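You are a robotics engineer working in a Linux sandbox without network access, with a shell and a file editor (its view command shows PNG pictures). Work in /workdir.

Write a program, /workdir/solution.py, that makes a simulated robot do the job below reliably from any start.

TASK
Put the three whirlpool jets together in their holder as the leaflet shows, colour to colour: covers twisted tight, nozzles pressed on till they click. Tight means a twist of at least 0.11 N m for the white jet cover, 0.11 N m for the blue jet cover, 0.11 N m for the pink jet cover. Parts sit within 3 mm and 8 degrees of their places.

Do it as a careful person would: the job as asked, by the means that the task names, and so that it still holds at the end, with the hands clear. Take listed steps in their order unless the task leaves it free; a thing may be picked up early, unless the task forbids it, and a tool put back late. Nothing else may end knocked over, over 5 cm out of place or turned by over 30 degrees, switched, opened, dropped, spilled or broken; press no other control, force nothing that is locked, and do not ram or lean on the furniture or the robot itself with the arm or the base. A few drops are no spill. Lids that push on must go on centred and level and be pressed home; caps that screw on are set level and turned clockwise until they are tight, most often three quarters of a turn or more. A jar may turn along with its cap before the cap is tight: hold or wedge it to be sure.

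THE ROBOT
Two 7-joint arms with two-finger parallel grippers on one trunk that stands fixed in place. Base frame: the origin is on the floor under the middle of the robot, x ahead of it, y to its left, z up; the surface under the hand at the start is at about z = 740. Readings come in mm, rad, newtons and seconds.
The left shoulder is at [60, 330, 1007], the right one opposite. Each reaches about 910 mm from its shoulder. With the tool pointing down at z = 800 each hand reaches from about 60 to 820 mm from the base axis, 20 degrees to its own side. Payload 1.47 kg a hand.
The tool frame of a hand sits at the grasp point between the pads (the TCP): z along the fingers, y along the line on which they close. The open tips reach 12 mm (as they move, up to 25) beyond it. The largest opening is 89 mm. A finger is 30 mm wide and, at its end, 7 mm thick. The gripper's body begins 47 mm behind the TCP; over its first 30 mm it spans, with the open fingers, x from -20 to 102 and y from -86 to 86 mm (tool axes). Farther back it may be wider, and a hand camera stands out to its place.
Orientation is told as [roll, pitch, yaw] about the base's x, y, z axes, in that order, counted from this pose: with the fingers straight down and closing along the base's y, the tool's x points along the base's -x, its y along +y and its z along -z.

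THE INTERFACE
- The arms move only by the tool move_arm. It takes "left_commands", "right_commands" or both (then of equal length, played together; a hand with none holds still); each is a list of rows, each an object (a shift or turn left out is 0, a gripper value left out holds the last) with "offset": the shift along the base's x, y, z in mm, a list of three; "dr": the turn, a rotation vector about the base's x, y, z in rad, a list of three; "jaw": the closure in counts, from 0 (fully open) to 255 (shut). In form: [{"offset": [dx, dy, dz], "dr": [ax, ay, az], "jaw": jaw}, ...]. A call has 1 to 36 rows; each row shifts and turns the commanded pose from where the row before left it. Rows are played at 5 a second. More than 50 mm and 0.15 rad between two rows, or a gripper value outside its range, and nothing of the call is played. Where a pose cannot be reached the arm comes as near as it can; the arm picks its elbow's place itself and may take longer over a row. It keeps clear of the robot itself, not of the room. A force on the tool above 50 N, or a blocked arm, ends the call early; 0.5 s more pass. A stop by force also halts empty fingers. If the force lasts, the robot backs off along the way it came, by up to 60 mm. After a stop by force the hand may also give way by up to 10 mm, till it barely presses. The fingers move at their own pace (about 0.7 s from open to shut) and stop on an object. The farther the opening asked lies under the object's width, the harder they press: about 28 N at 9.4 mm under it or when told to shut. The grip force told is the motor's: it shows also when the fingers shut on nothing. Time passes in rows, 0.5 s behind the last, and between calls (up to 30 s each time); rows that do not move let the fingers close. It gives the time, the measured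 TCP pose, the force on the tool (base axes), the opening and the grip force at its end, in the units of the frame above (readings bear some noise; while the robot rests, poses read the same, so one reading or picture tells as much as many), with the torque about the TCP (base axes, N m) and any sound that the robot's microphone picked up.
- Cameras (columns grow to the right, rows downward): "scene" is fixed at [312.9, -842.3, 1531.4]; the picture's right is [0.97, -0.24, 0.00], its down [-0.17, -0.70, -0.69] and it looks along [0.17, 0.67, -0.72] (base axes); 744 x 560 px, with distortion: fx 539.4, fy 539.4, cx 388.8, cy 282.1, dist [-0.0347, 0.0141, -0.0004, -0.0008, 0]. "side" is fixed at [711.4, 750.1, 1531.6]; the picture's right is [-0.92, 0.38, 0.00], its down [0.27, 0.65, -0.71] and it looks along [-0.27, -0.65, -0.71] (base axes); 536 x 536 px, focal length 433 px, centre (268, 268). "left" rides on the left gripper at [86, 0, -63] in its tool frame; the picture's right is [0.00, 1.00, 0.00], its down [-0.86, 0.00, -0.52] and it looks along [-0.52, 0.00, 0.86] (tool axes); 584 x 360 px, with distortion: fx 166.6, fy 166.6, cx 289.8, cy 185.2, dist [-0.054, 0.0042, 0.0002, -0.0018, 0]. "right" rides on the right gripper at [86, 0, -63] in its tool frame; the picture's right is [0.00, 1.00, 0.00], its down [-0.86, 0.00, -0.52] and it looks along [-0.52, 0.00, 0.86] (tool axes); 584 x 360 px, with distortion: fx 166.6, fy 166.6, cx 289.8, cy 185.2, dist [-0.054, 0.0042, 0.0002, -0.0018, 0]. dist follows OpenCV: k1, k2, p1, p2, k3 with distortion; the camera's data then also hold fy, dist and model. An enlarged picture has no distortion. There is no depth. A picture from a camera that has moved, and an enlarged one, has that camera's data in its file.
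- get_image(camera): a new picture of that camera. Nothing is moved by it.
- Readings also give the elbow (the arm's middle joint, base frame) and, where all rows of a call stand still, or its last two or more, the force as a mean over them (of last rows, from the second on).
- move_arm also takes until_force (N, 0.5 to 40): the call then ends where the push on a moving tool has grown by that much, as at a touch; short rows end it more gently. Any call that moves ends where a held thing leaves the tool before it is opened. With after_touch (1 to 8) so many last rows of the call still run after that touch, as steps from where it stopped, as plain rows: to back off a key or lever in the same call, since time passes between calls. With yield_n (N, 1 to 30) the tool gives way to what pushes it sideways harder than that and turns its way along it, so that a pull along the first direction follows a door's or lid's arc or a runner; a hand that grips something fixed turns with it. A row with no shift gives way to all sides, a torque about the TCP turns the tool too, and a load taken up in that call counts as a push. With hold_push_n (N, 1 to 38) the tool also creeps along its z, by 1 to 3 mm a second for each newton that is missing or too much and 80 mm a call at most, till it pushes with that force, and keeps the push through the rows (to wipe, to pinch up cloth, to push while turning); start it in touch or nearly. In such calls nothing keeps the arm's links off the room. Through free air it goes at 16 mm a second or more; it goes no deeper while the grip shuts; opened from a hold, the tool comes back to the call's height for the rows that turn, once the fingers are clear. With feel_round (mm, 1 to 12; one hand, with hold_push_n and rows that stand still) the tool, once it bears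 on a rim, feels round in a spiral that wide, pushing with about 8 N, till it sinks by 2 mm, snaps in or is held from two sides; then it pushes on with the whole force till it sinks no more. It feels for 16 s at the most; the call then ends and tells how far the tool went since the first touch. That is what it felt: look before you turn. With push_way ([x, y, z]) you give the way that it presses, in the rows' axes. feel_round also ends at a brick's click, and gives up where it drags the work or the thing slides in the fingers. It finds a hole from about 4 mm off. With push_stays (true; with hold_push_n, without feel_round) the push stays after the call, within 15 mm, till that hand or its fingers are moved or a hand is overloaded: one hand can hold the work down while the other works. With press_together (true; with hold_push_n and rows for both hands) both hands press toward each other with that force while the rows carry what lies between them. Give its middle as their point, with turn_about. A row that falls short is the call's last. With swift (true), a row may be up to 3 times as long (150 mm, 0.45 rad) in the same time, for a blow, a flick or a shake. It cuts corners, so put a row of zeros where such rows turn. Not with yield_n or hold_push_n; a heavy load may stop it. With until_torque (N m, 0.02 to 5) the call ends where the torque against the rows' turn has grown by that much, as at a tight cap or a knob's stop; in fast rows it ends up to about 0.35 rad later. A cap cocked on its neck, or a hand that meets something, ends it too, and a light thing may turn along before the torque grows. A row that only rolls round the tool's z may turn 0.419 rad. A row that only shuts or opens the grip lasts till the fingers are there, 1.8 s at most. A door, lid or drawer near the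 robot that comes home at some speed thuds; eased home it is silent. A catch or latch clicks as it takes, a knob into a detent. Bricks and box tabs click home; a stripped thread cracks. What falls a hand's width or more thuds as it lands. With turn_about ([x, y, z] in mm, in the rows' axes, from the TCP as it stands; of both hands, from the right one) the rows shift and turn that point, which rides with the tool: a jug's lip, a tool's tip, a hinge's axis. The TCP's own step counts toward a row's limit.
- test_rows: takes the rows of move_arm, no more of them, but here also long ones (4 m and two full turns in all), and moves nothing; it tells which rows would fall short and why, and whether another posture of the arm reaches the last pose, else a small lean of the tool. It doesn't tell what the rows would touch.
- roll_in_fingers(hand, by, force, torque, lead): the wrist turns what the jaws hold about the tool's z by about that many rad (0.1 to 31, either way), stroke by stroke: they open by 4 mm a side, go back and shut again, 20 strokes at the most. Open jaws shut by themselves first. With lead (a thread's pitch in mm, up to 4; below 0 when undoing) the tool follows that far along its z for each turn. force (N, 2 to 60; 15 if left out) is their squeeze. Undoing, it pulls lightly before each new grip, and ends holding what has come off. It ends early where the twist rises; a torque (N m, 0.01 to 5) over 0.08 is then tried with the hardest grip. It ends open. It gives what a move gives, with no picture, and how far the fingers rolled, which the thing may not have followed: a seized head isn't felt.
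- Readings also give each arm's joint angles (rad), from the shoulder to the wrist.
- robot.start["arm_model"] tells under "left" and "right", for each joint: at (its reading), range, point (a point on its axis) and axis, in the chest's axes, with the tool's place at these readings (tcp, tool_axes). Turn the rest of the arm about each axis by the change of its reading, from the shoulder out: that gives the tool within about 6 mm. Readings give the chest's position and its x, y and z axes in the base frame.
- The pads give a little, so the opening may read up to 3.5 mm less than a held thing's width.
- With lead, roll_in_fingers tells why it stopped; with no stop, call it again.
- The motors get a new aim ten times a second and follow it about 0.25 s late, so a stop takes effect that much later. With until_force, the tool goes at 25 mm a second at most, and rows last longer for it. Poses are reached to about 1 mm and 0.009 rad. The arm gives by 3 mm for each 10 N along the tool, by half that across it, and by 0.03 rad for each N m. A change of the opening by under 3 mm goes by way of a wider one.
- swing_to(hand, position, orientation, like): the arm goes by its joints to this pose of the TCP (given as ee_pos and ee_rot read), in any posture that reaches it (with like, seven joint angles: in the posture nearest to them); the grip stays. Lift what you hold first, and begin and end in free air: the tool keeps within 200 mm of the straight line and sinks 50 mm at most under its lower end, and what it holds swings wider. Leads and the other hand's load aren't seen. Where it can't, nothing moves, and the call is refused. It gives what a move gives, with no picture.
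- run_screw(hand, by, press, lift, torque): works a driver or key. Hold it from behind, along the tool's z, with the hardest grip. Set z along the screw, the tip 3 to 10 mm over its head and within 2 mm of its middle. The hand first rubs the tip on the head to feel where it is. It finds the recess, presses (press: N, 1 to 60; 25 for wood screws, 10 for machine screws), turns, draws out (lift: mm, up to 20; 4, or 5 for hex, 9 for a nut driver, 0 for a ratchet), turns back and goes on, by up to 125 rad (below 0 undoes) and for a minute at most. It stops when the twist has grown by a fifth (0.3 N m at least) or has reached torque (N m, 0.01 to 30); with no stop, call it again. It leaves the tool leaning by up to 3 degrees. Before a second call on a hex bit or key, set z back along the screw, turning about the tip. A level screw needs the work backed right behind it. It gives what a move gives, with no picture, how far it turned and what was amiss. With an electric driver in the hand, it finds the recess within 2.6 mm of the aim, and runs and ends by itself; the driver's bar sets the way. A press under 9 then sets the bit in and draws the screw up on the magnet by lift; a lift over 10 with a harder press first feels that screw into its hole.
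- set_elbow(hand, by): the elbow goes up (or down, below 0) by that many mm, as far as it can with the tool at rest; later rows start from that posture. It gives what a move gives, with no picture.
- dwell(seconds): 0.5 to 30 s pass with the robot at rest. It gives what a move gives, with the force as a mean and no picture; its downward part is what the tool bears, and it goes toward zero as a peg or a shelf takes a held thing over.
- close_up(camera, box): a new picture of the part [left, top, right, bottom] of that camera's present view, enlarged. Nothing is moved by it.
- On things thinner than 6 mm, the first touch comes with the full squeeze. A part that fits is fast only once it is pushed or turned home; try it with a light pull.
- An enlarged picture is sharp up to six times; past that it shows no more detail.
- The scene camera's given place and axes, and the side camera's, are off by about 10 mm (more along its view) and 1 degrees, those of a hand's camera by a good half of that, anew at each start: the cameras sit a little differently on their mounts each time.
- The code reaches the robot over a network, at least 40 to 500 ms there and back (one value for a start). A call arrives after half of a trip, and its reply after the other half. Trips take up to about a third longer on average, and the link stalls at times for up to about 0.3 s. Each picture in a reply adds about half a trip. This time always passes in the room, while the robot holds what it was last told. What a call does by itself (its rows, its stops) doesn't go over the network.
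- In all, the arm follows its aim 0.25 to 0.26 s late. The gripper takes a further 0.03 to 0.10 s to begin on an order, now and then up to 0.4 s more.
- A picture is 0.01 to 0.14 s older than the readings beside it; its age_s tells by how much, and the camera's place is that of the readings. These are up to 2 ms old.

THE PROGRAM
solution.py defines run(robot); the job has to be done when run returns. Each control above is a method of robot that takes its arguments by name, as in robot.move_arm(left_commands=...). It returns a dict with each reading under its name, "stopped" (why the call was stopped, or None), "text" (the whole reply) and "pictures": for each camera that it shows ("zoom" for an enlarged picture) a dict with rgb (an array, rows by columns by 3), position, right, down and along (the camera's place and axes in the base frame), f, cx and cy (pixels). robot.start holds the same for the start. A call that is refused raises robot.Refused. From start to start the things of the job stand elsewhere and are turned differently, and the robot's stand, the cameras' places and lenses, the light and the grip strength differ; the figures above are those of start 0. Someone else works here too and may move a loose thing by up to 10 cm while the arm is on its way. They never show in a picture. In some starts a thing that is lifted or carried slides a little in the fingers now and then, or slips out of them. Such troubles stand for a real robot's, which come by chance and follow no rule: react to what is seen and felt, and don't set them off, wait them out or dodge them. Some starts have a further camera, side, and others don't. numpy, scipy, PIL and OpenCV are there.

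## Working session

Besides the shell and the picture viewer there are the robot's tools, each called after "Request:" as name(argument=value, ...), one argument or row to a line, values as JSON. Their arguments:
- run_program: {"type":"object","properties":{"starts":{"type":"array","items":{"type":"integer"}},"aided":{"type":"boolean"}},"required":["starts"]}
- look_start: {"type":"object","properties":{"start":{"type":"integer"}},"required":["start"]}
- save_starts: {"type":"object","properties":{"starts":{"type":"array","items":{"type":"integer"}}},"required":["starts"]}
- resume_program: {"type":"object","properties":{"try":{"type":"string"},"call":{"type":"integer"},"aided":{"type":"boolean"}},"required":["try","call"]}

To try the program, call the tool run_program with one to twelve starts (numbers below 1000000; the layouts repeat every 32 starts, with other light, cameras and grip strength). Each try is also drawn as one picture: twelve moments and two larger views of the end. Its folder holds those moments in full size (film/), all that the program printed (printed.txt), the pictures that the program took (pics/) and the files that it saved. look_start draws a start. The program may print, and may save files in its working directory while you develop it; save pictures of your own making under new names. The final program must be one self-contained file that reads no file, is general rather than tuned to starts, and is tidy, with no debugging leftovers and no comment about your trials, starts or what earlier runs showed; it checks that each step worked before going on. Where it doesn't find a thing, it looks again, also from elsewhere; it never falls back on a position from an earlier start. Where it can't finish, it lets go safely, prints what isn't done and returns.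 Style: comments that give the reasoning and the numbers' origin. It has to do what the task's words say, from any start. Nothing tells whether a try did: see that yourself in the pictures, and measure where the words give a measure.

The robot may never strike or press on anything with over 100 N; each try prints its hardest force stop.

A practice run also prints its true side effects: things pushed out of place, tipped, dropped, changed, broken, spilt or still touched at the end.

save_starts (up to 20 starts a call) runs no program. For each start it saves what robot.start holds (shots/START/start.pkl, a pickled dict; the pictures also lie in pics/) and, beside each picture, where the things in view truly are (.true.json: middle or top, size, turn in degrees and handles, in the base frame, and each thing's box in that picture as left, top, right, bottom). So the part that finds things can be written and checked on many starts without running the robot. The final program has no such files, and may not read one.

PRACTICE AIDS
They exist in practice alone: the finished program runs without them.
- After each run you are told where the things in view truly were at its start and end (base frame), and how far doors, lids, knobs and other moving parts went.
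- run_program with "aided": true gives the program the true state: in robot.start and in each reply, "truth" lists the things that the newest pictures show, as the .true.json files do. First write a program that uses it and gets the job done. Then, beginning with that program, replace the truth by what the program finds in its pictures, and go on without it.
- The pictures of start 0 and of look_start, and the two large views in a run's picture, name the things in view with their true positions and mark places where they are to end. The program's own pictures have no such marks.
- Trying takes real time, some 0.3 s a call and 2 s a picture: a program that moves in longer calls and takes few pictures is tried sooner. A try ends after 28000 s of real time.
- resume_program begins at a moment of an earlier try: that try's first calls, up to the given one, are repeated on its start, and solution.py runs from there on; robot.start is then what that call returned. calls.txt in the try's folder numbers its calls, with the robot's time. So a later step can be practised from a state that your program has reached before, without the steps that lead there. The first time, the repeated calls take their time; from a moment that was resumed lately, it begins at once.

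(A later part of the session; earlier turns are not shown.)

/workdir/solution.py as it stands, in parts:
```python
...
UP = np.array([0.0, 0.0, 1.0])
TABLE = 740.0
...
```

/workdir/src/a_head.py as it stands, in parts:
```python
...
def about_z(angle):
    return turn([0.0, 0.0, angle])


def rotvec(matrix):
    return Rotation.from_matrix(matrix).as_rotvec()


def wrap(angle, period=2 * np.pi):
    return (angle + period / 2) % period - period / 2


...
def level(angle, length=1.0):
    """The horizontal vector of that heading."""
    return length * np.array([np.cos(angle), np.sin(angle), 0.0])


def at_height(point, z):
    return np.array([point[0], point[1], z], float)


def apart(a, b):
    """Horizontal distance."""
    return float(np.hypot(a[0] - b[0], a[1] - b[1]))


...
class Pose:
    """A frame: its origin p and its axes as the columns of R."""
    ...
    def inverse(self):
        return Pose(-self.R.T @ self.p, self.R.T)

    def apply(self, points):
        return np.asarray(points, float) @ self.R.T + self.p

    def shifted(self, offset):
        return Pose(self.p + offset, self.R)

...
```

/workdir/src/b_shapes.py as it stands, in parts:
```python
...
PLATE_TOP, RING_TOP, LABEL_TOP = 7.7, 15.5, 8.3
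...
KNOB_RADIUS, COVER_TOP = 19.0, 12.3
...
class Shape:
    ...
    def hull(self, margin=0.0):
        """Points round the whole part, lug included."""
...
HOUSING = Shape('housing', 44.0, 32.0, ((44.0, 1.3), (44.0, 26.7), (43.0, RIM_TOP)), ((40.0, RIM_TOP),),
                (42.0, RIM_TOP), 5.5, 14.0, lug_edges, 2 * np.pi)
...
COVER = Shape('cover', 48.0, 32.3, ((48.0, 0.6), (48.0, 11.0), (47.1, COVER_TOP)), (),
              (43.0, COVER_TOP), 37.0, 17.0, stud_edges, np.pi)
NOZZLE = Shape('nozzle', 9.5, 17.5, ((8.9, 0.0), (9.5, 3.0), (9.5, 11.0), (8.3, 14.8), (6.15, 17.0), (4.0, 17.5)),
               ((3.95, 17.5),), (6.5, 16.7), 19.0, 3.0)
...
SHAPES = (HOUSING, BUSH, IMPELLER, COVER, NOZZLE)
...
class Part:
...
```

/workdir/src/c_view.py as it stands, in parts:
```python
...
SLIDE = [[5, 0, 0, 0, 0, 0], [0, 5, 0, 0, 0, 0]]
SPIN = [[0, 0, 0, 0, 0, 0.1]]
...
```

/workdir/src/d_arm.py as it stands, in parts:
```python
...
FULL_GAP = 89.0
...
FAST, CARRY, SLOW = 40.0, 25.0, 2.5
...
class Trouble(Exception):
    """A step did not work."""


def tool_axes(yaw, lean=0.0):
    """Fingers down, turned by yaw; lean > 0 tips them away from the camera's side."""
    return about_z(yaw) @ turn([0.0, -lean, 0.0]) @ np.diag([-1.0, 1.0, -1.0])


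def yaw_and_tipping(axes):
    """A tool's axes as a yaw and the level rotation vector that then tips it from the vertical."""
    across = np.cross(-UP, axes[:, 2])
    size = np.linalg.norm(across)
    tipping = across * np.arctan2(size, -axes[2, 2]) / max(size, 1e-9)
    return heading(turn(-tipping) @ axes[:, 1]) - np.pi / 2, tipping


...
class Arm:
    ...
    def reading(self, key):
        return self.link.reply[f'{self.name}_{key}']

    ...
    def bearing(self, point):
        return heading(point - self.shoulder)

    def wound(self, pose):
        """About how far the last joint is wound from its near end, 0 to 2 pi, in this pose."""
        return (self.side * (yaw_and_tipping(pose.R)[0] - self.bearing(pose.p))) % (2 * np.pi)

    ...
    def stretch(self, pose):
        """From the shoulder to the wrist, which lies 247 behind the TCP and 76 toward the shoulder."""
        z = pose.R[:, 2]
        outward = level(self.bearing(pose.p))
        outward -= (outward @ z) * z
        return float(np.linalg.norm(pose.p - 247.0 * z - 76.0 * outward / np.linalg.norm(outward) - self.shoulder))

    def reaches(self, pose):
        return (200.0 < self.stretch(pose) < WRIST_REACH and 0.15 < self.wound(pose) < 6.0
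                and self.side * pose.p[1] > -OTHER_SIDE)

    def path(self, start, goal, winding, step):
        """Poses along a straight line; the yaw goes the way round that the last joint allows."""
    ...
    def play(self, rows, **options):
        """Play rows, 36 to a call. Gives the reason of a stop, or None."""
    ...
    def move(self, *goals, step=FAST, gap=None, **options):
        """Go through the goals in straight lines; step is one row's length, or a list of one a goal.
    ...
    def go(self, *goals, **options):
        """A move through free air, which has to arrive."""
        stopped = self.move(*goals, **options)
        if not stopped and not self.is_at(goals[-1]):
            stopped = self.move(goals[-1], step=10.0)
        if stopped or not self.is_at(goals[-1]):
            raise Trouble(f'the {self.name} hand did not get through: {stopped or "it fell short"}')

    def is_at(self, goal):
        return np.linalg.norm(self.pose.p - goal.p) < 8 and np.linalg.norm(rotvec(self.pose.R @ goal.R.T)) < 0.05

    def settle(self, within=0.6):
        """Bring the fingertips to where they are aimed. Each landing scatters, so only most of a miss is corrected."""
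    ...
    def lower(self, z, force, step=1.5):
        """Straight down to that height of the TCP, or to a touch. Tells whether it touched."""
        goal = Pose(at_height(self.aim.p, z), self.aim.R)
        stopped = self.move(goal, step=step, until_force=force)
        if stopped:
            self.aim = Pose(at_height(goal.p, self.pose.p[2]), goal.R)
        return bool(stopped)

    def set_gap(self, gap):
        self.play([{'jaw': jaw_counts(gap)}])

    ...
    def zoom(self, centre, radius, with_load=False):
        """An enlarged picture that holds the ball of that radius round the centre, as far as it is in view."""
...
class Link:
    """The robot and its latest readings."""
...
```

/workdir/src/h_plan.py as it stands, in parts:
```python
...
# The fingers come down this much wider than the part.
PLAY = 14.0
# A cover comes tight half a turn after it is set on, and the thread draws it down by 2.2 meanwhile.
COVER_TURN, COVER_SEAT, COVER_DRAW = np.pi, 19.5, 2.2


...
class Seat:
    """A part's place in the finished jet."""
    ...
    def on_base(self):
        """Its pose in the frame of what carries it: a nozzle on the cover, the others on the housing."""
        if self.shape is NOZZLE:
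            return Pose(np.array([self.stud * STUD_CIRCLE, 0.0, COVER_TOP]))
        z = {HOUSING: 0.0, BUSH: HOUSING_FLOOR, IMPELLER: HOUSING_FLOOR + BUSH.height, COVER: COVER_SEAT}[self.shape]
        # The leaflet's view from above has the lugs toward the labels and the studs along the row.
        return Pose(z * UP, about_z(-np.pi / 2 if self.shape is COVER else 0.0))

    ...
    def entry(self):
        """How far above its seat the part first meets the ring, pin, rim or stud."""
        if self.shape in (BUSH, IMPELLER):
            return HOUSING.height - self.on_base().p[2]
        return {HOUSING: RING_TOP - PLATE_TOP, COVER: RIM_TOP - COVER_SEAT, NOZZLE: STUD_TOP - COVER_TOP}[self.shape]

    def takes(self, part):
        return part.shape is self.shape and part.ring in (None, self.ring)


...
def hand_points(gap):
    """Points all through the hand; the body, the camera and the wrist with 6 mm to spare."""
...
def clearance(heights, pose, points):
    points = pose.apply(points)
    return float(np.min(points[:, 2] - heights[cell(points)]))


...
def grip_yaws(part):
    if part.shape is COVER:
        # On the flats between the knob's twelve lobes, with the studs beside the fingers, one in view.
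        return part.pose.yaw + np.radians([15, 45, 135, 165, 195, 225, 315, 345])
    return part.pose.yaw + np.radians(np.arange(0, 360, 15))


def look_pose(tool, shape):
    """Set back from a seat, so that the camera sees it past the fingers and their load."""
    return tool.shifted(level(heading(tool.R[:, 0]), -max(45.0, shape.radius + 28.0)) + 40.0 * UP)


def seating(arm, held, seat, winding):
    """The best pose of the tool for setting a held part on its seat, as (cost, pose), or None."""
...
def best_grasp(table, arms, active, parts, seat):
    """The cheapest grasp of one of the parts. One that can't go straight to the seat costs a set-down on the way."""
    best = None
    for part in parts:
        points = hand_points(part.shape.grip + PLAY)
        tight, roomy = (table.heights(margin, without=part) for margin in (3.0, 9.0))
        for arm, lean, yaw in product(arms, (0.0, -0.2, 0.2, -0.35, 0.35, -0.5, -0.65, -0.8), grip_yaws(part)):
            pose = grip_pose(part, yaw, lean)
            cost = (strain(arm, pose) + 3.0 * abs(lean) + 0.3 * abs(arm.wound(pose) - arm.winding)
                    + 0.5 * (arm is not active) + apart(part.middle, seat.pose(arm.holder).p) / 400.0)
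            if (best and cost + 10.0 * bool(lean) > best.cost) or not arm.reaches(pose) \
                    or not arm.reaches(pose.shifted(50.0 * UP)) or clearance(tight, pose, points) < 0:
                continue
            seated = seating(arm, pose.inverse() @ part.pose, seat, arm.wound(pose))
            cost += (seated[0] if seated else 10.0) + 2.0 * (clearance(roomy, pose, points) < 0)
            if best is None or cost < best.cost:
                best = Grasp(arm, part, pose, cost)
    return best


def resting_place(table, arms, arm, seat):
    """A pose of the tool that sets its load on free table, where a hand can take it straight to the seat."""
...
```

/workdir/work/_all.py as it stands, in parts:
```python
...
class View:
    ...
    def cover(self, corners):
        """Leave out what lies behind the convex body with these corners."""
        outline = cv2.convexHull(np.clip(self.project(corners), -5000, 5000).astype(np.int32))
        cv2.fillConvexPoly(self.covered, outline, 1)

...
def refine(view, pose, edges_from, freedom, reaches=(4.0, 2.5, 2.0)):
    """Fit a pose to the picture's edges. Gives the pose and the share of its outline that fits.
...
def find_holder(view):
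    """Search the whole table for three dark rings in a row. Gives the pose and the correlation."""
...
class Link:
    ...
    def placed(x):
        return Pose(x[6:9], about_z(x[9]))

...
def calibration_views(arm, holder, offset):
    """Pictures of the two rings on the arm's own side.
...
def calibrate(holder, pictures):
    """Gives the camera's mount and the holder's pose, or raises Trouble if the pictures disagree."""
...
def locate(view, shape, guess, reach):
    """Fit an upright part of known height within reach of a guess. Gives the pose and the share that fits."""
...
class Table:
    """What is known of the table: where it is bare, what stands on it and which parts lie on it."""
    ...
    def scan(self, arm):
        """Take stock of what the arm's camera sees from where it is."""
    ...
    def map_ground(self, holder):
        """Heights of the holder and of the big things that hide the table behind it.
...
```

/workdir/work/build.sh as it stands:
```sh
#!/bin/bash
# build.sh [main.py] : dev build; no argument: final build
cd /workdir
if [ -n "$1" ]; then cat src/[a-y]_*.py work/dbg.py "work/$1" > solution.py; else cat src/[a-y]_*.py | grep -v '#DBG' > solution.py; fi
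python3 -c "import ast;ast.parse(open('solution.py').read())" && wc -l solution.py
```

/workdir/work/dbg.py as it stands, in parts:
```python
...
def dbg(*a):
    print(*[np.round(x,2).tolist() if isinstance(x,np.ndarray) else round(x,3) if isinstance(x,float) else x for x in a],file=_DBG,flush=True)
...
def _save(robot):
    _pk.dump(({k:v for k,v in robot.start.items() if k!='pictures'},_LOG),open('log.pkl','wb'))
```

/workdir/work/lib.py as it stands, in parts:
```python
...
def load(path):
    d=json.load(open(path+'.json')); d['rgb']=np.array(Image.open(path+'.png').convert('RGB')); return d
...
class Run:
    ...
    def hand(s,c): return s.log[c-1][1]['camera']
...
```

View /workdir/work/a.png

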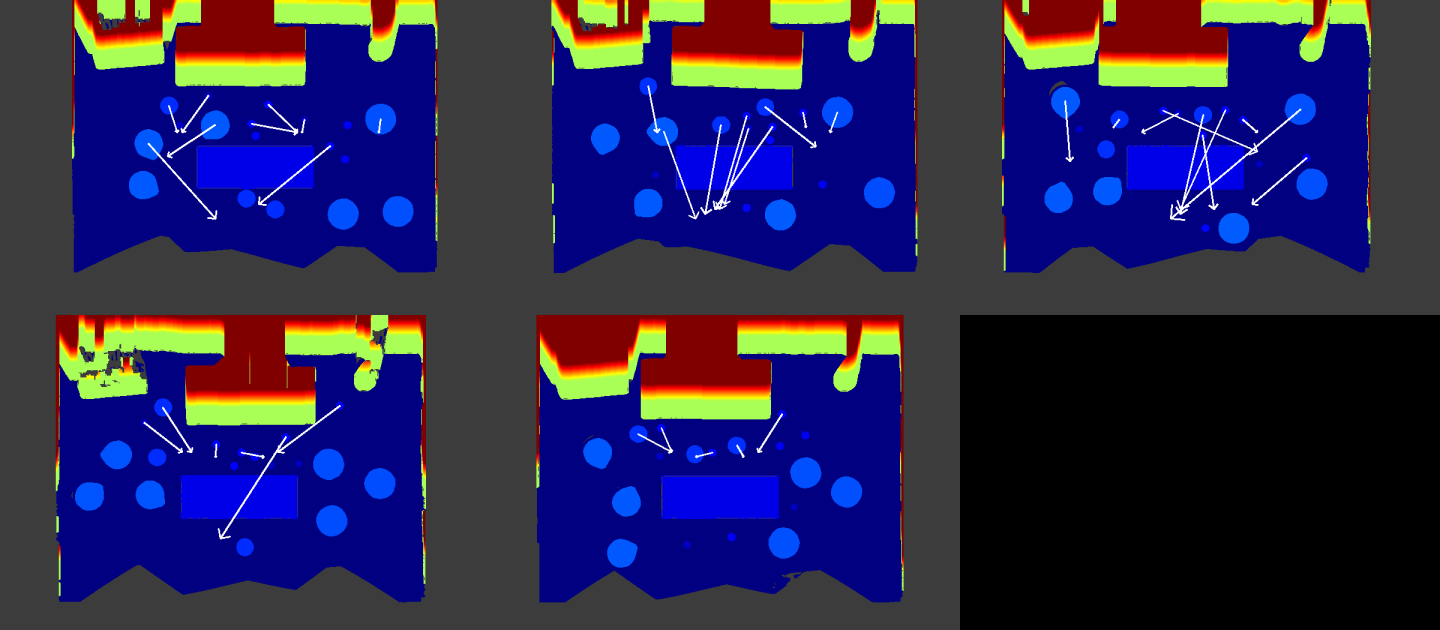

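```bash
cd /workdir && python3 - <<'E'
s=open('src/h_plan.py').read()
s=s.replace("product(arms, (0.0, -0.2, 0.2, -0.35, 0.35, -0.5, -0.65, -0.8), grip_yaws(part))","product(arms, LEANS, grip_yaws(part))").replace("3.0 * abs(lean)","7.0 * abs(lean)")
s=s.replace("PLAY = 14.0\n","PLAY = 14.0\n# Far parts are reached with a leaning hand. Leaning toward the camera's side soon brings that down to the table.\nLEANS = (0.0, -0.2, 0.2, -0.33, 0.33, -0.45, -0.55, -0.65, -0.8)\n")
open('src/h_plan.py','w').write(s)
E
cat > src/i_job.py <<'E'
# ----------------------------------------------------------------------------------------------
# The job
# ----------------------------------------------------------------------------------------------

# A touch: well above the force readings' noise of 1 N, and gentle on the parts.
TOUCH = 8.0
# Twice the 0.11 N m that count as tight; the fingers hold 0.5.
TIGHT = 0.22
STILL = {'offset': [0.0, 0.0, 0.0]}


def upright(pose, z):
    return Pose(at_height(pose.p, z), about_z(pose.yaw))


class Job:
    def __init__(self, robot):
        self.link = Link(robot)
        self.arms = self.link.arms
        self.table = Table()
        self.arm = None     # the arm at work; the other one rests
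        self.seats = [Seat(shape, ring, stud) for shape in SHAPES for ring in (2, 0, 1)
                      for stud in ((1, -1) if shape is NOZZLE else (0,))]
        self.done = []

    # Moving about

    def travel(self, goal, gap=None):
        """Up, across and down to a pose, with 8 mm to spare over everything within 12 mm of the way."""
        arm = self.arm
        points = hand_points(round(arm.gap if gap is None else gap))
        if arm.load:
            points = np.vstack([points, arm.load.pose.apply(arm.load.shape.hull())])
        heights = self.table.heights(12.0)
        flat = arm.path(*(Pose(at_height(end.p, 0.0), end.R) for end in (arm.aim, goal)), arm.winding, 12.0)
        z = min(8.0 - min(clearance(heights, pose, points) for pose in flat), TABLE + 260.0)
        raised, over = (Pose(at_height(end.p, max(end.p[2], z)), end.R) for end in (arm.aim, goal))
        pace = CARRY if arm.load else FAST
        if raised.p[2] > arm.aim.p[2] + 1:
            arm.go(raised, step=pace / 2)
        arm.go(over, goal, step=(pace, pace / 2), gap=gap)
        self.check_hold()

    def rest(self, arm):
        """Beside its shoulder and 220 over the table a hand is out of the other one's way."""
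        pose = Pose(np.array([340.0, arm.side * 430.0, TABLE + 220.0]), tool_axes(arm.side * 0.8))
        if not arm.is_at(pose):
            self.arm = arm
            self.travel(pose, FULL_GAP)

    def use(self, arm):
        for other in self.arms:
            if other is not arm:
                self.rest(other)
        self.arm = arm

    # Looking

    def set_up(self):
        holder, _ = max((find_holder(arm.lens) for arm in self.arms), key=lambda found: found[1])
        for arm in self.arms:
            self.use(arm)
            arm.mount, arm.holder = calibrate(holder, calibration_views(arm, holder, 0.0))
            holder = arm.holder
            self.survey(arm)
        self.table.map_ground(holder)

    def scan_from(self, point, lean=0.0):
        """Scan from over a point, or from as near to it as the arm gets."""
        arm = self.arm
        pose = Pose(point, tool_axes(arm.bearing(point) + arm.side * 0.3, lean))
        for _ in range(60):
            if arm.reaches(pose):
                self.travel(pose, None if arm.load else FULL_GAP)
                self.table.scan(arm)
                return
            pose = pose.shifted(level(arm.bearing(point), -10.0 if arm.stretch(pose) > 400 else 10.0))

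    def survey(self, arm, shift=0.0):
        """Scan the arm's half of the table: two places before the holder and two beyond it."""
        self.use(arm)
        for x, y, lean in ((-90, 140, 0.0), (-90, 420, 0.0), (170, 420, 0.25), (150, 140, 0.25)):
            self.scan_from(arm.holder.p + [x + shift, arm.side * (y + shift), 205], lean)

    def see(self, part, reach):
        """A new look at a part of known place. Gives its pose, or None if it isn't within reach of there."""
        shape = part.shape
        view = self.arm.zoom(part.middle, 1.2 * shape.radius + reach + 3)
        for other in self.table.placed:
            if other.shape is NOZZLE and apart(other.middle, part.middle) > 10:
                view.cover(other.pose.apply(NOZZLE.hull(1.0)))
        pose, share = locate(view, shape, part.pose, reach)
        dbg('SEE', shape.name, share, 'moved', pose.p - part.pose.p, 'yaw', np.degrees(wrap(pose.yaw - part.pose.yaw, shape.period or 7)))  #DBG
        return pose if share > FITS else None

    # Taking hold and letting go

    def choose(self, seat):
        """The best grasp of a part for this seat; if none is known, the table is searched again."""
        for shift, arm in [(0.0, None)] + list(product((0.0, -70.0), sorted(self.arms, key=lambda a: a is not self.arm))):
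            if arm:
                self.survey(arm, shift)
            grasp = best_grasp(self.table, self.arms, self.arm, [p for p in self.table.loose if seat.takes(p)], seat)
            if grasp:
                return grasp
        raise GiveUp(f'no {seat.shape.name} for it was found within reach')

    def pick_up(self, seat):
        grasp = self.choose(seat)
        for _ in range(5):
            arm, part, shape = grasp.arm, grasp.part, grasp.part.shape
            self.use(arm)
            dbg('GRASP', arm.name, shape.name, part.pose.p, 'yaw/tip', *yaw_and_tipping(grasp.pose.R), 'wound', arm.wound(grasp.pose), 'stretch', arm.stretch(grasp.pose), 'cost', grasp.cost)  #DBG
            # The last look is taken with the fingertips just over the highest parts, so that it is fresh.
            self.travel(grasp.pose.shifted((42.0 - shape.tips) * UP), FULL_GAP)
            part.pose = Pose(at_height(part.pose.p, arm.holder.p[2]), part.pose.R)
            pose = self.see(part, 12.0)
            if pose is None:
                print(f'The {shape.name} is no longer where it was; looking for it.')
                self.table.loose.remove(part)
                self.scan_from(at_height(part.middle, TABLE + 190.0))
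                grasp = self.choose(seat)
                continue
            part.pose = pose
            seen_from, grasp = grasp, best_grasp(self.table, self.arms, arm, [part], seat) or self.choose(seat)
            if grasp.part is part and grasp.arm is arm and np.linalg.norm(rotvec(grasp.pose.R @ seen_from.pose.R.T)) < 0.6:
                return self.grip(grasp)
        raise Trouble(f'the {seat.shape.name} could not be seen well enough')

    def grip(self, grasp):
        arm, part, shape = grasp.arm, grasp.part, grasp.part.shape
        arm.go(Pose(at_height(grasp.pose.p, arm.aim.p[2]), grasp.pose.R), step=5.0, gap=shape.grip + PLAY)
        touched = arm.lower(grasp.pose.p[2] + 9.0, TOUCH, step=4.5)
        if not touched:
            arm.settle(1.0)
            touched = arm.lower(grasp.pose.p[2], TOUCH)
        if touched and arm.pose.p[2] > grasp.pose.p[2] + 2.0:
            self.table.loose.remove(part)
            raise Trouble(f'the fingers met something on their way down to the {shape.name}')
        if touched:
            arm.move(arm.aim.shifted(1.5 * UP))
        held = arm.pose.inverse() @ part.pose
        arm.set_gap(0.0)
        self.table.loose.remove(part)
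        # Closing brings the part to the middle between the fingers.
        arm.load = Part(shape, Pose(held.p * [1, 0, 1], held.R), part.ring)
        dbg('HELD', held.p, 'gap', arm.gap)  #DBG
        self.check_hold()
        self.measure_load()  #DBG
        arm.go(arm.aim.shifted(9.0 * UP), step=3.0)

    def check_hold(self):
        arm = self.arm
        # The pads give, so the gap may read up to 3.5 less than the part's width.
        if arm.load and not -3.5 < arm.gap - arm.load.shape.grip < 2.5:
            raise Trouble(f'the {arm.load.shape.name} is not in the fingers as it should be (gap {arm.gap:.1f} mm)')

    def measure_load(self):
        """See how the part sits in the fingers; it may have slid along the pads or rocked between them."""
        arm, shape = self.arm, self.arm.load.shape
        guess = arm.pose @ arm.load.pose
        view = arm.zoom(guess.apply([0, 0, shape.height / 2]), 1.2 * shape.radius + 8, with_load=True)
        x, y, z = arm.pose.R.T
        none = np.zeros(3)
        flat = [[*(3 * x), *none], [*y, *none]] + ([[*none, *(0.1 * guess.R[:, 2])]] if shape.marks else [])
        pose, share = refine(view, guess, shape.edges, flat, (8.0, 4.0, 2.0))
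        free, free_share = refine(view, pose, shape.edges, flat + [[*(3 * z), *none], [*none, *(0.1 * y)]], (8.0, 4.0, 2.0))
        for q, s in ((pose, share), (free, free_share)): dbg('LOAD', shape.name, s, (arm.pose.inverse() @ q).p - arm.load.pose.p, rotvec(q.R @ guess.R.T) @ arm.pose.R)  #DBG
        if free_share > share + 0.15:
            pose, share = free, free_share
        if share < 0.45:
            raise Trouble(f'the {shape.name} has shifted in the fingers')
        arm.load.pose = arm.pose.inverse() @ pose

    def let_go(self, rise):
        """Open a little, so that the fingers touch nothing else, and lift them straight off the part."""
        arm = self.arm
        arm.set_gap(arm.gap + 10.0)
        arm.load = None
        arm.go(arm.aim.shifted(12.0 * UP), arm.aim.shifted(rise * UP), step=(4.0, 10.0))

    def put_down(self, seat):
        """Set the load on the table, from where it is taken anew."""
        arm = self.arm
        tool = resting_place(self.table, self.arms, arm, seat)
        dbg('REST', (tool @ arm.load.pose).p)  #DBG
        self.travel(tool.shifted(14.0 * UP))
        arm.lower(tool.p[2] - 4.0, TOUCH / 2)
        self.check_hold()
        part = Part(arm.load.shape, upright(arm.pose @ arm.load.pose, arm.holder.p[2]), arm.load.ring)
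        dbg('SET', (arm.pose @ arm.load.pose).p)  #DBG
        self.let_go(42.0 - part.shape.tips)
        self.table.add(part)

    # Assembling

    def find_seat(self, seat):
        """Look at what is to carry the part. Gives the seat's pose."""
        arm = self.arm
        nominal = seat.pose(arm.holder)
        if seat.shape is HOUSING:
            view = arm.zoom(nominal.apply([10.0, 0.0, 0.0]), 75.0)
            holder, share = refine(view, arm.holder, holder_edges, SLIDE + SPIN, (6.0, 3.0, 2.0))
            dbg('RING', share, seat.pose(holder).p - nominal.p, holder.yaw)  #DBG
            if share < FITS:
                raise Trouble('the ring is not free')
            return seat.pose(holder)
        expected = seat.base.pose(arm.holder)
        base = self.see(Part(seat.base.shape, expected), 4.0)
        if base is None:
            raise Trouble(f'the {seat.base.shape.name} is not in its place')
        # A cover's studs are taken as seen, whichever end is which; a housing's yaw is that of the slot.
        yaw = expected.yaw + (wrap(base.yaw - expected.yaw, np.pi) if seat.shape is NOZZLE else 0.0)
        return Pose(base.p, about_z(yaw)) @ seat.on_base()

    def line_up(self, seat):
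        """Bring the load to 3 mm over its entry. Gives the pose in which it is to end."""
        arm, shape = self.arm, seat.shape
        tool = seating(arm, arm.load.pose, seat, arm.winding)[1]
        # 10 over the jet's highest point, the pin or the knob.
        top = max([part.top for part in self.table.placed if part.ring == seat.ring] + [TABLE + RING_TOP])
        over = top + 10.0 - seat.pose(arm.holder).p[2]
        self.travel(Pose(at_height(look_pose(tool, shape).p, tool.p[2] + over + 5.0), tool.R))
        target = self.find_seat(seat)
        if shape.period:
            goal = Pose(target.p, about_z(target.yaw + shape.period * round(
                wrap((tool @ arm.load.pose).yaw - target.yaw) / shape.period)))
        else:
            goal = upright(Pose(target.p, (tool @ arm.load.pose).R), target.p[2])
        tool = goal @ arm.load.pose.inverse()
        arm.go(tool.shifted(over * UP), tool.shifted((seat.entry + 10.0) * UP), step=(12.0, 5.0))
        self.check_hold()
        self.measure_load()
        arm.go((goal @ arm.load.pose.inverse()).shifted((seat.entry + 3.0) * UP), step=1.5)
        arm.settle()
        dbg('LINED', (arm.pose @ arm.load.pose).p - goal.p)  #DBG
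        return goal

    def above(self, goal):
        """How far the load's underside is over its seat."""
        return float((self.arm.pose @ self.arm.load.pose).p[2] - goal.p[2])

    def sink(self, goal, depth, force, home):
        """Lower the load to depth under its seat, or till it bears. It has to come within home of its seat."""
        arm = self.arm
        bottom = arm.pose.p[2] - self.above(goal) - depth
        arm.lower(bottom, force)
        dbg('SUNK', (arm.pose @ arm.load.pose).p - goal.p)  #DBG
        if self.above(goal) > home and 'snap' not in str(self.link.reply.get('heard')):
            arm.play([STILL] * 3, hold_push_n=TOUCH, feel_round=4.0)
            arm.aim = arm.pose
            dbg('FELT', (arm.pose @ arm.load.pose).p - goal.p)  #DBG
        self.check_hold()
        if self.above(goal) > home:
            raise Trouble(f'the {arm.load.shape.name} stopped {self.above(goal):.0f} mm over its seat')

    def twist(self, goal):
        """Turn the cover clockwise under a light push till it is tight."""
        arm = self.arm
        options = dict(hold_push_n=6.0, until_torque=TIGHT, turn_about=((goal.p - arm.pose.p) * [1, 1, 0]).tolist())
        start = arm.winding
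        # The twist begins to grow after 2.4 rad. From there the rows are short, so that the stop is gentle.
        stopped = arm.play([{'dr': [0, 0, -0.13]}] * 18, **options) or arm.play([{'dr': [0, 0, -0.035]}] * 34, **options)
        arm.aim = arm.pose
        turned = abs(arm.winding - start)
        dbg('TWIST', stopped, turned, self.above(goal), arm.reading('moment'))  #DBG
        self.check_hold()
        if not stopped or turned < COVER_TURN - 0.4:
            raise Trouble(f'the cover did not come tight; it turned by {np.degrees(turned):.0f} degrees')

    def press(self, goal):
        """Press a nozzle till it clicks, which takes about 9 N."""
        arm = self.arm
        bottom = arm.pose.p[2] - self.above(goal) - 9.0
        for force in (15.0, 10.0):
            arm.lower(bottom, force)
            dbg('PRESS', (arm.pose @ arm.load.pose).p - goal.p, self.link.reply.get('heard'))  #DBG
            if 'snap' in str(self.link.reply.get('heard')):
                return
        raise Trouble(f'the nozzle did not click; it stopped {self.above(goal):.0f} mm over its seat')

    def assemble(self, seat):
        arm, shape = self.arm, seat.shape
        goal = self.line_up(seat)
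        if shape is NOZZLE:
            self.press(goal)
        elif shape is COVER:
            self.sink(goal, 2.0, TOUCH, COVER_DRAW + 2.5)
            self.twist(goal)
        else:
            self.sink(goal, 3.0, TOUCH, 2.5)
        # Up till the fingertips are 15 over the jet.
        self.let_go(max(seat.entry, shape.height, COVER.height - COVER_TOP) + 15.0 - shape.tips)
        part = Part(shape, goal, seat.ring)
        arm.go(arm.aim.shifted(15.0 * UP), gap=FULL_GAP, step=5.0)
        pose = self.see(part, 4.0)
        if pose is None or apart(pose.p, goal.p) > 2.5:
            print(f'The {shape.name} is not seen on its seat.')
        self.table.placed.append(part)

    def recover(self, seat):
        """After a step that failed: get the hand clear and empty, and see how things lie."""
        arm = self.arm
        if arm.load and arm.gap < 2.5:
            arm.load = None
        if not arm.load:
            arm.set_gap(min(arm.gap + 10.0, FULL_GAP))
        here = arm.pose.p
        arm.go(arm.aim.shifted(10.0 * UP), arm.aim.shifted(45.0 * UP), step=(3.0, 10.0))
        if arm.load:
            self.put_down(seat)
        else:
            self.scan_from(at_height(here, TABLE + 190.0))

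    def fill(self, seat):
        dbg('=====', seat.shape.name, seat.ring, seat.stud, len(_LOG)); _checkpoint(self)  #DBG
        failed = False
        for _ in range(10):
            try:
                if failed:
                    self.recover(seat)
                failed = False
                self.pick_up(seat)
                if seating(self.arm, self.arm.load.pose, seat, 0.0):
                    return self.assemble(seat)
                self.put_down(seat)
            except Trouble as trouble:
                print(f'{self.link.reply["clock"]:.0f} s: {trouble}.')
                dbg('TROUBLE', trouble)  #DBG
                failed = True
        raise GiveUp('it failed again and again')

    def work(self):
        for seat in self.seats:
            if seat not in self.done:
                self.fill(seat)
                self.done.append(seat)
        for arm in sorted(self.arms, key=lambda a: a is not self.arm):
            self.rest(arm)


def run(robot):
    job = Job(robot)
    job.set_up()
    job.work()
E
python3 - <<'E'
s=open('/workdir/src/d_arm.py').read()
s=s.replace('''    """A step did not work."""
''','''    """A step did not work."""


class GiveUp(Exception):
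    """The job can't be finished."""
''')
open('/workdir/src/d_arm.py','w').write(s)
s=open('/workdir/work/dbg.py').read()
s+='''def _checkpoint(job):
    T=job.table; P=lambda p:(p.shape.name,p.pose.p,p.pose.R,p.ring)
    _pk.dump(dict(bare=np.packbits(T.bare),loose=[P(p) for p in T.loose],placed=[P(p) for p in T.placed],done=len(job.done),arm=job.arm.name,
        arms=[(a.mount,a.holder.p,a.holder.R,a.table_hue,a.label_hues,a.aim.p,a.aim.R) for a in job.arms]),open('cp_%d.pkl'%len(_LOG),'wb'))
'''
open('/workdir/work/dbg.py','w').write(s)
E
cat > work/m5.py <<'E'
_run=run
def run(robot):
    try: _run(robot)
    finally: _save(robot)
E
bash work/build.sh m5.py
```

```text
1488 solution.py
```

Request:
run_program(
  starts=[0,1,9,12],
)

```text
start 0: the program ran to its end; ended at 978 s after 524 calls; force stops 0; side effects: none; picture: runs/012_start0/film.png
truly, at the start (base frame, mm): white jet housing middle [459.0, 445.0, 756.0], turned 57.0 degrees; ceramic bush middle [564.0, 181.0, 744.0], turned -5.0 degrees; impeller middle [725.0, 182.0, 752.0], turned -102.0 degrees; blue jet housing middle [410.0, 284.0, 756.0], turned -88.0 degrees; ceramic bush middle [846.0, 159.0, 744.0], turned -105.0 degrees; impeller middle [663.0, 110.0, 752.0], turned 0.0 degrees; pink jet housing middle [654.0, 354.0, 756.0], turned -103.0 degrees; ceramic bush middle [403.0, -103.0, 744.0], turned 85.0 degrees; impeller middle [653.0, -34.0, 752.0], turned -134.0 degrees; white jet cover middle [647.0, -533.0, 756.0], turned -125.0 degrees; white nozzle middle [743.0, -265.0, 749.0], turned -133.0 degrees; white nozzle middle [434.0, 52.0, 749.0], turned 46.0 degrees; blue jet cover middle [420.0, -478.0, 756.0], turned 122.0 degrees; blue nozzle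 middle [418.0, -189.0, 749.0], turned 35.0 degrees; blue nozzle middle [739.0, 46.0, 749.0], turned -12.0 degrees; pink jet cover middle [578.0, -304.0, 756.0], turned 33.0 degrees
truly, at the end (base frame, mm): white jet housing middle [546.0, 75.0, 764.0], turned -88.0 degrees; ceramic bush middle [550.0, 76.0, 756.0], turned -2.0 degrees; impeller middle [550.0, -51.0, 772.0], turned -103.0 degrees; blue jet housing middle [546.0, -51.0, 764.0], turned -90.0 degrees; ceramic bush middle [550.0, -51.0, 756.0], turned -117.0 degrees; impeller middle [550.0, 76.0, 772.0], turned 2.0 degrees; pink jet housing middle [545.0, -176.0, 764.0], turned -90.0 degrees; ceramic bush middle [550.0, -175.0, 756.0], turned 66.0 degrees; impeller middle [550.0, -175.0, 772.0], turned -133.0 degrees; white jet cover middle [550.0, 75.0, 784.0], turned 91.0 degrees; white nozzle middle [551.0, 41.0, 789.0], turned -104.0 degrees; white nozzle middle [549.0, 109.0, 789.0], turned 124.0 degrees; blue jet cover middle [550.0, -51.0, 784.0], turned 90.0 degrees; blue nozzle middle [550.0, -17.0, 789.0], turned 79.0 degrees; blue nozzle middle [550.0, -85.0, 789.0], turned 153.0 degrees; pink jet cover middle [550.0, -176.0, 784.0], turned -90.0 degrees
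The housing is no longer where it was; looking for it.
The nozzle is not seen on its seat.

start 1: the program crashed; ended at 290 s after 167 calls; force stops 0; side effects: jet housing is still touched; picture: runs/012_start1/film.png
truly, at the start (base frame, mm): white jet housing middle [533.0, 327.0, 756.0], turned 167.0 degrees; ceramic bush middle [829.0, 104.0, 744.0], turned -94.0 degrees; impeller middle [450.0, -118.0, 752.0], turned 26.0 degrees; blue jet housing middle [729.0, 85.0, 756.0], turned -132.0 degrees; ceramic bush middle [749.0, -216.0, 744.0], turned 64.0 degrees; impeller middle [487.0, -22.0, 752.0], turned -146.0 degrees; pink jet housing middle [665.0, 301.0, 756.0], turned -70.0 degrees; ceramic bush middle [730.0, 200.0, 744.0], turned -169.0 degrees; impeller middle [797.0, 236.0, 752.0], turned 3.0 degrees; white jet cover middle [753.0, -471.0, 756.0], turned -179.0 degrees; white nozzle middle [662.0, -303.0, 749.0], turned 98.0 degrees; white nozzle middle [618.0, -352.0, 749.0], turned 40.0 degrees; blue jet cover middle [444.0, -529.0, 756.0], turned 43.0 degrees; blue nozzle middle [736.0, -39.0, 749.0], turned 175.0 degrees; blue nozzle middle [695.0, -53.0, 749.0], turned 151.0 degrees; pink jet cover middle [436.0, -346.0, 756.0], turned 54.0 degrees
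truly, at the end (base frame, mm): white jet housing middle [595.0, 74.0, 764.0], turned -90.0 degrees; ceramic bush middle [829.0, 104.0, 744.0], turned -94.0 degrees; impeller middle [450.0, -118.0, 752.0], turned 26.0 degrees; blue jet housing middle [612.0, -20.0, 933.0], turned -88.0 degrees; ceramic bush middle [749.0, -216.0, 744.0], turned 64.0 degrees; impeller middle [487.0, -22.0, 752.0], turned -146.0 degrees; pink jet housing middle [596.0, -175.0, 764.0], turned -90.0 degrees; ceramic bush middle [730.0, 200.0, 744.0], turned -169.0 degrees; impeller middle [797.0, 236.0, 752.0], turned 3.0 degrees; white jet cover middle [753.0, -471.0, 756.0], turned -179.0 degrees; white nozzle middle [662.0, -303.0, 749.0], turned 98.0 degrees; white nozzle middle [618.0, -352.0, 749.0], turned 40.0 degrees; blue jet cover middle [444.0, -529.0, 756.0], turned 43.0 degrees; blue nozzle middle [736.0, -39.0, 749.0], turned 175.0 degrees; blue nozzle middle [695.0, -53.0, 749.0], turned 151.0 degrees; pink jet cover middle [436.0, -346.0, 756.0], turned 54.0 degrees
268 s: the left hand did not get through: it fell short.
271 s: the left hand did not get through: it fell short.
274 s: the left hand did not get through: it fell short.
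277 s: the left hand did not get through: it fell short.
280 s: the left hand did not get through: it fell short.
282 s: the left hand did not get through: it fell short.
285 s: the left hand did not get through: it fell short.
288 s: the left hand did not get through: it fell short.
290 s: the left hand did not get through: it fell short.
Traceback (most recent call last):
  File "solution.py", line 1487, in run
    try: _run(robot)
         ~~~~^^^^^^^
  File "solution.py", line 1459, in run
    job.work()
    ~~~~~~~~^^
  File "solution.py", line 1450, in work
    self.fill(seat)
    ~~~~~~~~~^^^^^^
  File "solution.py", line 1445, in fill
    raise GiveUp('it failed again and again')
<run_path>.GiveUp: it failed again and again

start 9: the program crashed; ended at 256 s after 160 calls; force stops 0; side effects: jet bush is still touched; picture: runs/012_start9/film.png
truly, at the start (base frame, mm): white jet housing middle [547.0, 497.0, 756.0], turned 45.0 degrees; ceramic bush middle [648.0, -105.0, 744.0], turned 41.0 degrees; impeller middle [673.0, 274.0, 752.0], turned -177.0 degrees; blue jet housing middle [550.0, 302.0, 756.0], turned 173.0 degrees; ceramic bush middle [653.0, -197.0, 744.0], turned -148.0 degrees; impeller middle [374.0, -18.0, 752.0], turned -98.0 degrees; pink jet housing middle [682.0, 411.0, 756.0], turned 180.0 degrees; ceramic bush middle [789.0, 317.0, 744.0], turned -7.0 degrees; impeller middle [840.0, 255.0, 752.0], turned -34.0 degrees; white jet cover middle [654.0, -298.0, 756.0], turned -132.0 degrees; white nozzle middle [849.0, -334.0, 749.0], turned 50.0 degrees; white nozzle middle [740.0, -154.0, 749.0], turned -57.0 degrees; blue jet cover middle [588.0, -469.0, 756.0], turned 51.0 degrees; blue nozzle middle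 [716.0, 77.0, 749.0], turned 137.0 degrees; blue nozzle middle [645.0, 17.0, 749.0], turned 118.0 degrees; pink jet cover middle [462.0, -307.0, 756.0], turned 43.0 degrees
truly, at the end (base frame, mm): white jet housing middle [546.0, 125.0, 764.0], turned -91.0 degrees; ceramic bush middle [542.0, 69.0, 959.0], turned 37.0 degrees; impeller middle [673.0, 274.0, 752.0], turned -177.0 degrees; blue jet housing middle [546.0, 0.0, 764.0], turned -91.0 degrees; ceramic bush middle [653.0, -197.0, 744.0], turned -148.0 degrees; impeller middle [374.0, -18.0, 752.0], turned -98.0 degrees; pink jet housing middle [546.0, -125.0, 764.0], turned -91.0 degrees; ceramic bush middle [789.0, 317.0, 744.0], turned -7.0 degrees; impeller middle [840.0, 255.0, 752.0], turned -34.0 degrees; white jet cover middle [654.0, -298.0, 756.0], turned -132.0 degrees; white nozzle middle [849.0, -334.0, 749.0], turned 50.0 degrees; white nozzle middle [740.0, -154.0, 749.0], turned -57.0 degrees; blue jet cover middle [588.0, -469.0, 756.0], turned 51.0 degrees; blue nozzle middle [716.0, 77.0, 749.0], turned 137.0 degrees; blue nozzle middle [645.0, 17.0, 749.0], turned 118.0 degrees; pink jet cover middle [462.0, -307.0, 756.0], turned 43.0 degrees
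232 s: the right hand did not get through: it fell short.
235 s: the right hand did not get through: it fell short.
238 s: the right hand did not get through: it fell short.
240 s: the right hand did not get through: it fell short.
243 s: the right hand did not get through: it fell short.
245 s: the right hand did not get through: it fell short.
248 s: the right hand did not get through: it fell short.
251 s: the right hand did not get through: it fell short.
253 s: the right hand did not get through: it fell short.
256 s: the right hand did not get through: it fell short.
Traceback (most recent call last):
  File "solution.py", line 1487, in run
    try: _run(robot)
         ~~~~^^^^^^^
  File "solution.py", line 1459, in run
    job.work()
    ~~~~~~~~^^
  File "solution.py", line 1450, in work
    self.fill(seat)
    ~~~~~~~~~^^^^^^
  File "solution.py", line 1445, in fill
    raise GiveUp('it failed again and again')
<run_path>.GiveUp: it failed again and again

start 12: the program crashed; ended at 465 s after 312 calls; force stops 0; side effects: jet cover is still touched; picture: runs/012_start12/film.png
truly, at the start (base frame, mm): white jet housing middle [357.0, 324.0, 756.0], turned 25.0 degrees; ceramic bush middle [382.0, 109.0, 744.0], turned -107.0 degrees; impeller middle [713.0, -57.0, 752.0], turned -51.0 degrees; blue jet housing middle [529.0, 309.0, 756.0], turned 76.0 degrees; ceramic bush middle [509.0, -249.0, 744.0], turned 149.0 degrees; impeller middle [685.0, 81.0, 752.0], turned -172.0 degrees; pink jet housing middle [693.0, 410.0, 756.0], turned 142.0 degrees; ceramic bush middle [677.0, 198.0, 744.0], turned -2.0 degrees; impeller middle [751.0, 272.0, 752.0], turned 52.0 degrees; white jet cover middle [623.0, -288.0, 756.0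], turned -85.0 degrees; white nozzle middle [689.0, 22.0, 749.0], turned 130.0 degrees; white nozzle middle [771.0, 195.0, 749.0], turned -162.0 degrees; blue jet cover middle [559.0, -424.0, 756.0], turned 92.0 degrees; blue nozzle middle [819.0, -209.0, 749.0], turned -163.0 degrees; blue nozzle middle [711.0, -202.0, 749.0], turned -63.0 degrees; pink jet cover middle [389.0, -215.0, 756.0], turned -50.0 degrees
truly, at the end (base frame, mm): white jet housing middle [546.0, 124.0, 764.0], turned -90.0 degrees; ceramic bush middle [551.0, 0.0, 756.0], turned -167.0 degrees; impeller middle [551.0, 0.0, 772.0], turned -71.0 degrees; blue jet housing middle [546.0, 0.0, 764.0], turned -90.0 degrees; ceramic bush middle [551.0, -125.0, 756.0], turned 126.0 degrees; impeller middle [550.0, 124.0, 772.0], turned -171.0 degrees; pink jet housing middle [546.0, -125.0, 764.0], turned -90.0 degrees; ceramic bush middle [550.0, 124.0, 756.0], turned -23.0 degrees; impeller middle [551.0, -125.0, 772.0], turned 72.0 degrees; white jet cover middle [576.0, 40.0, 969.0], turned -94.0 degrees; white nozzle middle [689.0, 22.0, 749.0], turned 130.0 degrees; white nozzle middle [771.0, 195.0, 749.0], turned -162.0 degrees; blue jet cover middle [559.0, -424.0, 756.0], turned 92.0 degrees; blue nozzle middle [819.0, -209.0, 749.0], turned -163.0 degrees; blue nozzle middle [711.0, -202.0, 749.0], turned -63.0 degrees; pink jet cover middle [389.0, -215.0, 756.0], turned -50.0 degrees
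443 s: the right hand did not get through: it fell short.
445 s: the right hand did not get through: it fell short.
448 s: the right hand did not get through: it fell short.
450 s: the right hand did not get through: it fell short.
453 s: the right hand did not get through: it fell short.
455 s: the right hand did not get through: it fell short.
458 s: the right hand did not get through: it fell short.
460 s: the right hand did not get through: it fell short.
462 s: the right hand did not get through: it fell short.
465 s: the right hand did not get through: it fell short.
Traceback (most recent call last):
  File "solution.py", line 1487, in run
    try: _run(robot)
         ~~~~^^^^^^^
  File "solution.py", line 1459, in run
    job.work()
    ~~~~~~~~^^
  File "solution.py", line 1450, in work
    self.fill(seat)
    ~~~~~~~~~^^^^^^
  File "solution.py", line 1445, in fill
    raise GiveUp('it failed again and again')
<run_path>.GiveUp: it failed again and again
```

```bash
cd /workdir; for s in 1 9 12; do echo "--- $s"; grep -n -m1 -B7 -A3 TROUBLE runs/012_start$s/debug.txt | cut -c1-420; done
```

```text
--- 1
252-  #146 t259 l n4  p[628.4, 238.7, 789.8] r[0.0, 0.002, 0.267] F[-0.6, 0.7, -1.2] M-0.02 gap 5.7/27 j7 -2.11 
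253-  #147 t260 l n5  p[627.3, 239.3, 832.1] r[0.0, 0.002, 0.267] F[0.3, 0.4, -0.8] M-0.03 gap 5.7/27 j7 -2.13 
254-  #148 t264 l n13  p[652.0, -0.3, 811.5] r[0.0, -0.004, 0.789] F[0.3, 0.2, -1.4] M-0.02 gap 5.7/27 j7 -1.38 
255-  #149 pic close_up
256-RING 0.843 [-0.31, -0.68, 0.0] 0.008
257-  #150 t266 l n9  p[621.8, -30.0, 809.2] r[0.0, -0.004, 0.789] F[0.4, -0.1, -0.8] M0.01 gap 5.7/27 j7 -1.28 left hand out of reach, approached as far as the arm can: row 5 (row 5: joint 1 at its end (1 is at the shoulder); short by 9.0 mm and 0.0 rad)
258-  #151 t268 l n5  p[610.5, -39.6, 807.1] r[-0.005, 0.007, 0.796] F[0.3, -0.4, -0.2] M0.0 gap 5.7/28 j7 -1.24 left hand out of reach, approached as far as the arm can: row 3 (row 3: joint 1 at its end (1 is at the shoulder); short by 9.0 mm and 0.0 rad)
259:TROUBLE the left hand did not get through: it fell short
260-  #152 t270 l n9  p[610.7, -37.0, 834.6] r[-0.005, 0.005, 0.805] F[0.0, -0.4, -1.5] M0.0 gap 5.7/27 j7 -1.24 left hand out of reach, approached as far as the arm can: row 7 (row 7: joint 1 at its end (1 is at the shoulder); short by 8.0 mm and 0.0 rad)
261-  #153 t271 l n3  p[611.0, -37.1, 841.0] r[-0.005, 0.005, 0.805] F[-0.5, -0.1, -1.6] M0.01 gap 5.7/27 j7 -1.24 left hand out of reach, approached as far as the arm can: row 1 (row 1: joint 1 at its end (1 is at the shoulder); short by 4.0 mm and 0.0 rad)
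262-TROUBLE the left hand did not get through: it fell short
--- 9
237-  #138 pic close_up
238-LOAD bush 1.0 [0.26, -0.19, 0.0] [0.0, 0.0, 0.0]
239-LOAD bush 1.0 [0.19, -0.19, 0.06] [-0.0, -0.0, 0.0]
240-  #139 t226 r n4  p[648.2, -105.0, 774.6] r[-0.002, 0.0, -3.14] F[-0.1, -0.1, -0.2] M0.01 gap 15.9/28 j7 0.79 
241-  #140 t228 r n5  p[648.1, -106.1, 815.0] r[-0.002, 0.0, -3.14] F[-1.2, -0.4, -0.4] M0.0 gap 15.9/28 j7 0.77 
242-  #141 t231 r n13  p[525.4, 87.7, 819.4] r[0.0, 0.002, 3.141] F[-1.0, 0.0, 0.1] M0.0 gap 15.9/28 j7 1.34 right hand out of reach, approached as far as the arm can: row 10 (row 10: joint 1 at its end (1 is at the shoulder); short by 19.0 mm and 0.0 rad)
243-  #142 t232 r n6  p[525.5, 88.0, 819.4] r[0.0, 0.002, 3.141] F[-0.5, 0.7, -0.6] M0.0 gap 15.9/28 j7 1.34 right hand out of reach, approached as far as the arm can: row 1 (row 1: joint 1 at its end (1 is at the shoulder); short by 7.0 mm and 0.0 rad)
244:TROUBLE the right hand did not get through: it fell short
245-  #143 t234 r n9  p[526.1, 86.8, 838.9] r[0.0, 0.002, 3.141] F[-0.4, -0.2, -0.7] M0.02 gap 15.9/28 j7 1.32 right hand out of reach, approached as far as the arm can: row 6 (row 6: joint 1 at its end (1 is at the shoulder); short by 9.0 mm and 0.0 rad)
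246-  #144 t235 r n4  p[527.3, 86.0, 850.5] r[-0.002, 0.002, 3.133] F[0.4, 0.1, -0.3] M0.0 gap 15.9/28 j7 1.32 right hand out of reach, approached as far as the arm can: row 2 (row 2: joint 1 at its end (1 is at the shoulder); short by 6.0 mm and 0.0 rad)
247-TROUBLE the right hand did not get through: it fell short
--- 12
485-  #290 t437 r n5  p[622.6, -286.9, 836.6] r[0.0, 0.0, -1.217] F[0.9, 0.0, -0.7] M0.01 gap 36.8/23 j7 -1.12 
486-  #291 t441 r n16  p[567.7, 52.8, 840.9] r[0.002, -0.002, -1.304] F[-0.07, 0.4, -0.57] M-0.03 gap 36.8/22 j7 -0.61 
487-  #292 pic close_up
488-   yaw housing 0.875
489-SEE housing 1.0 moved [0.57, -0.75, 0.0] yaw -0.256
490-  #293 t442 r n11  p[564.7, 65.2, 839.6] r[0.0, -0.002, -1.305] F[-0.4, -0.1, -1.1] M-0.02 gap 36.8/23 j7 -0.61 right hand out of reach, approached as far as the arm can: row 2 (row 2: joint 1 at its end (1 is at the shoulder); short by 10.0 mm and 0.0 rad)
491-  #294 t443 r n8  p[564.9, 65.4, 840.2] r[0.002, -0.002, -1.304] F[-0.4, 0.1, -0.6] M0.03 gap 36.8/23 j7 -0.61 right hand out of reach, approached as far as the arm can: row 1 (row 1: joint 1 at its end (1 is at the shoulder); short by 8.0 mm and 0.0 rad)
492:TROUBLE the right hand did not get through: it fell short
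493-  #295 t444 r n9  p[564.9, 65.1, 852.3] r[0.002, -0.002, -1.313] F[-0.6, 0.1, -0.8] M-0.02 gap 36.8/23 j7 -0.61 right hand out of reach, approached as far as the arm can: row 5 (row 5: joint 1 at its end (1 is at the shoulder); short by 7.0 mm and 0.0 rad)
494-  #296 t445 r n5  p[567.3, 62.9, 867.0] r[0.002, 0.007, -1.314] F[-0.2, 0.7, 0.3] M-0.03 gap 36.8/23 j7 -0.63 right hand out of reach, approached as far as the arm can: row 3 (row 3: joint 1 at its end (1 is at the shoulder); short by 8.0 mm and 0.0 rad)
495-TROUBLE the right hand did not get through: it fell short
```

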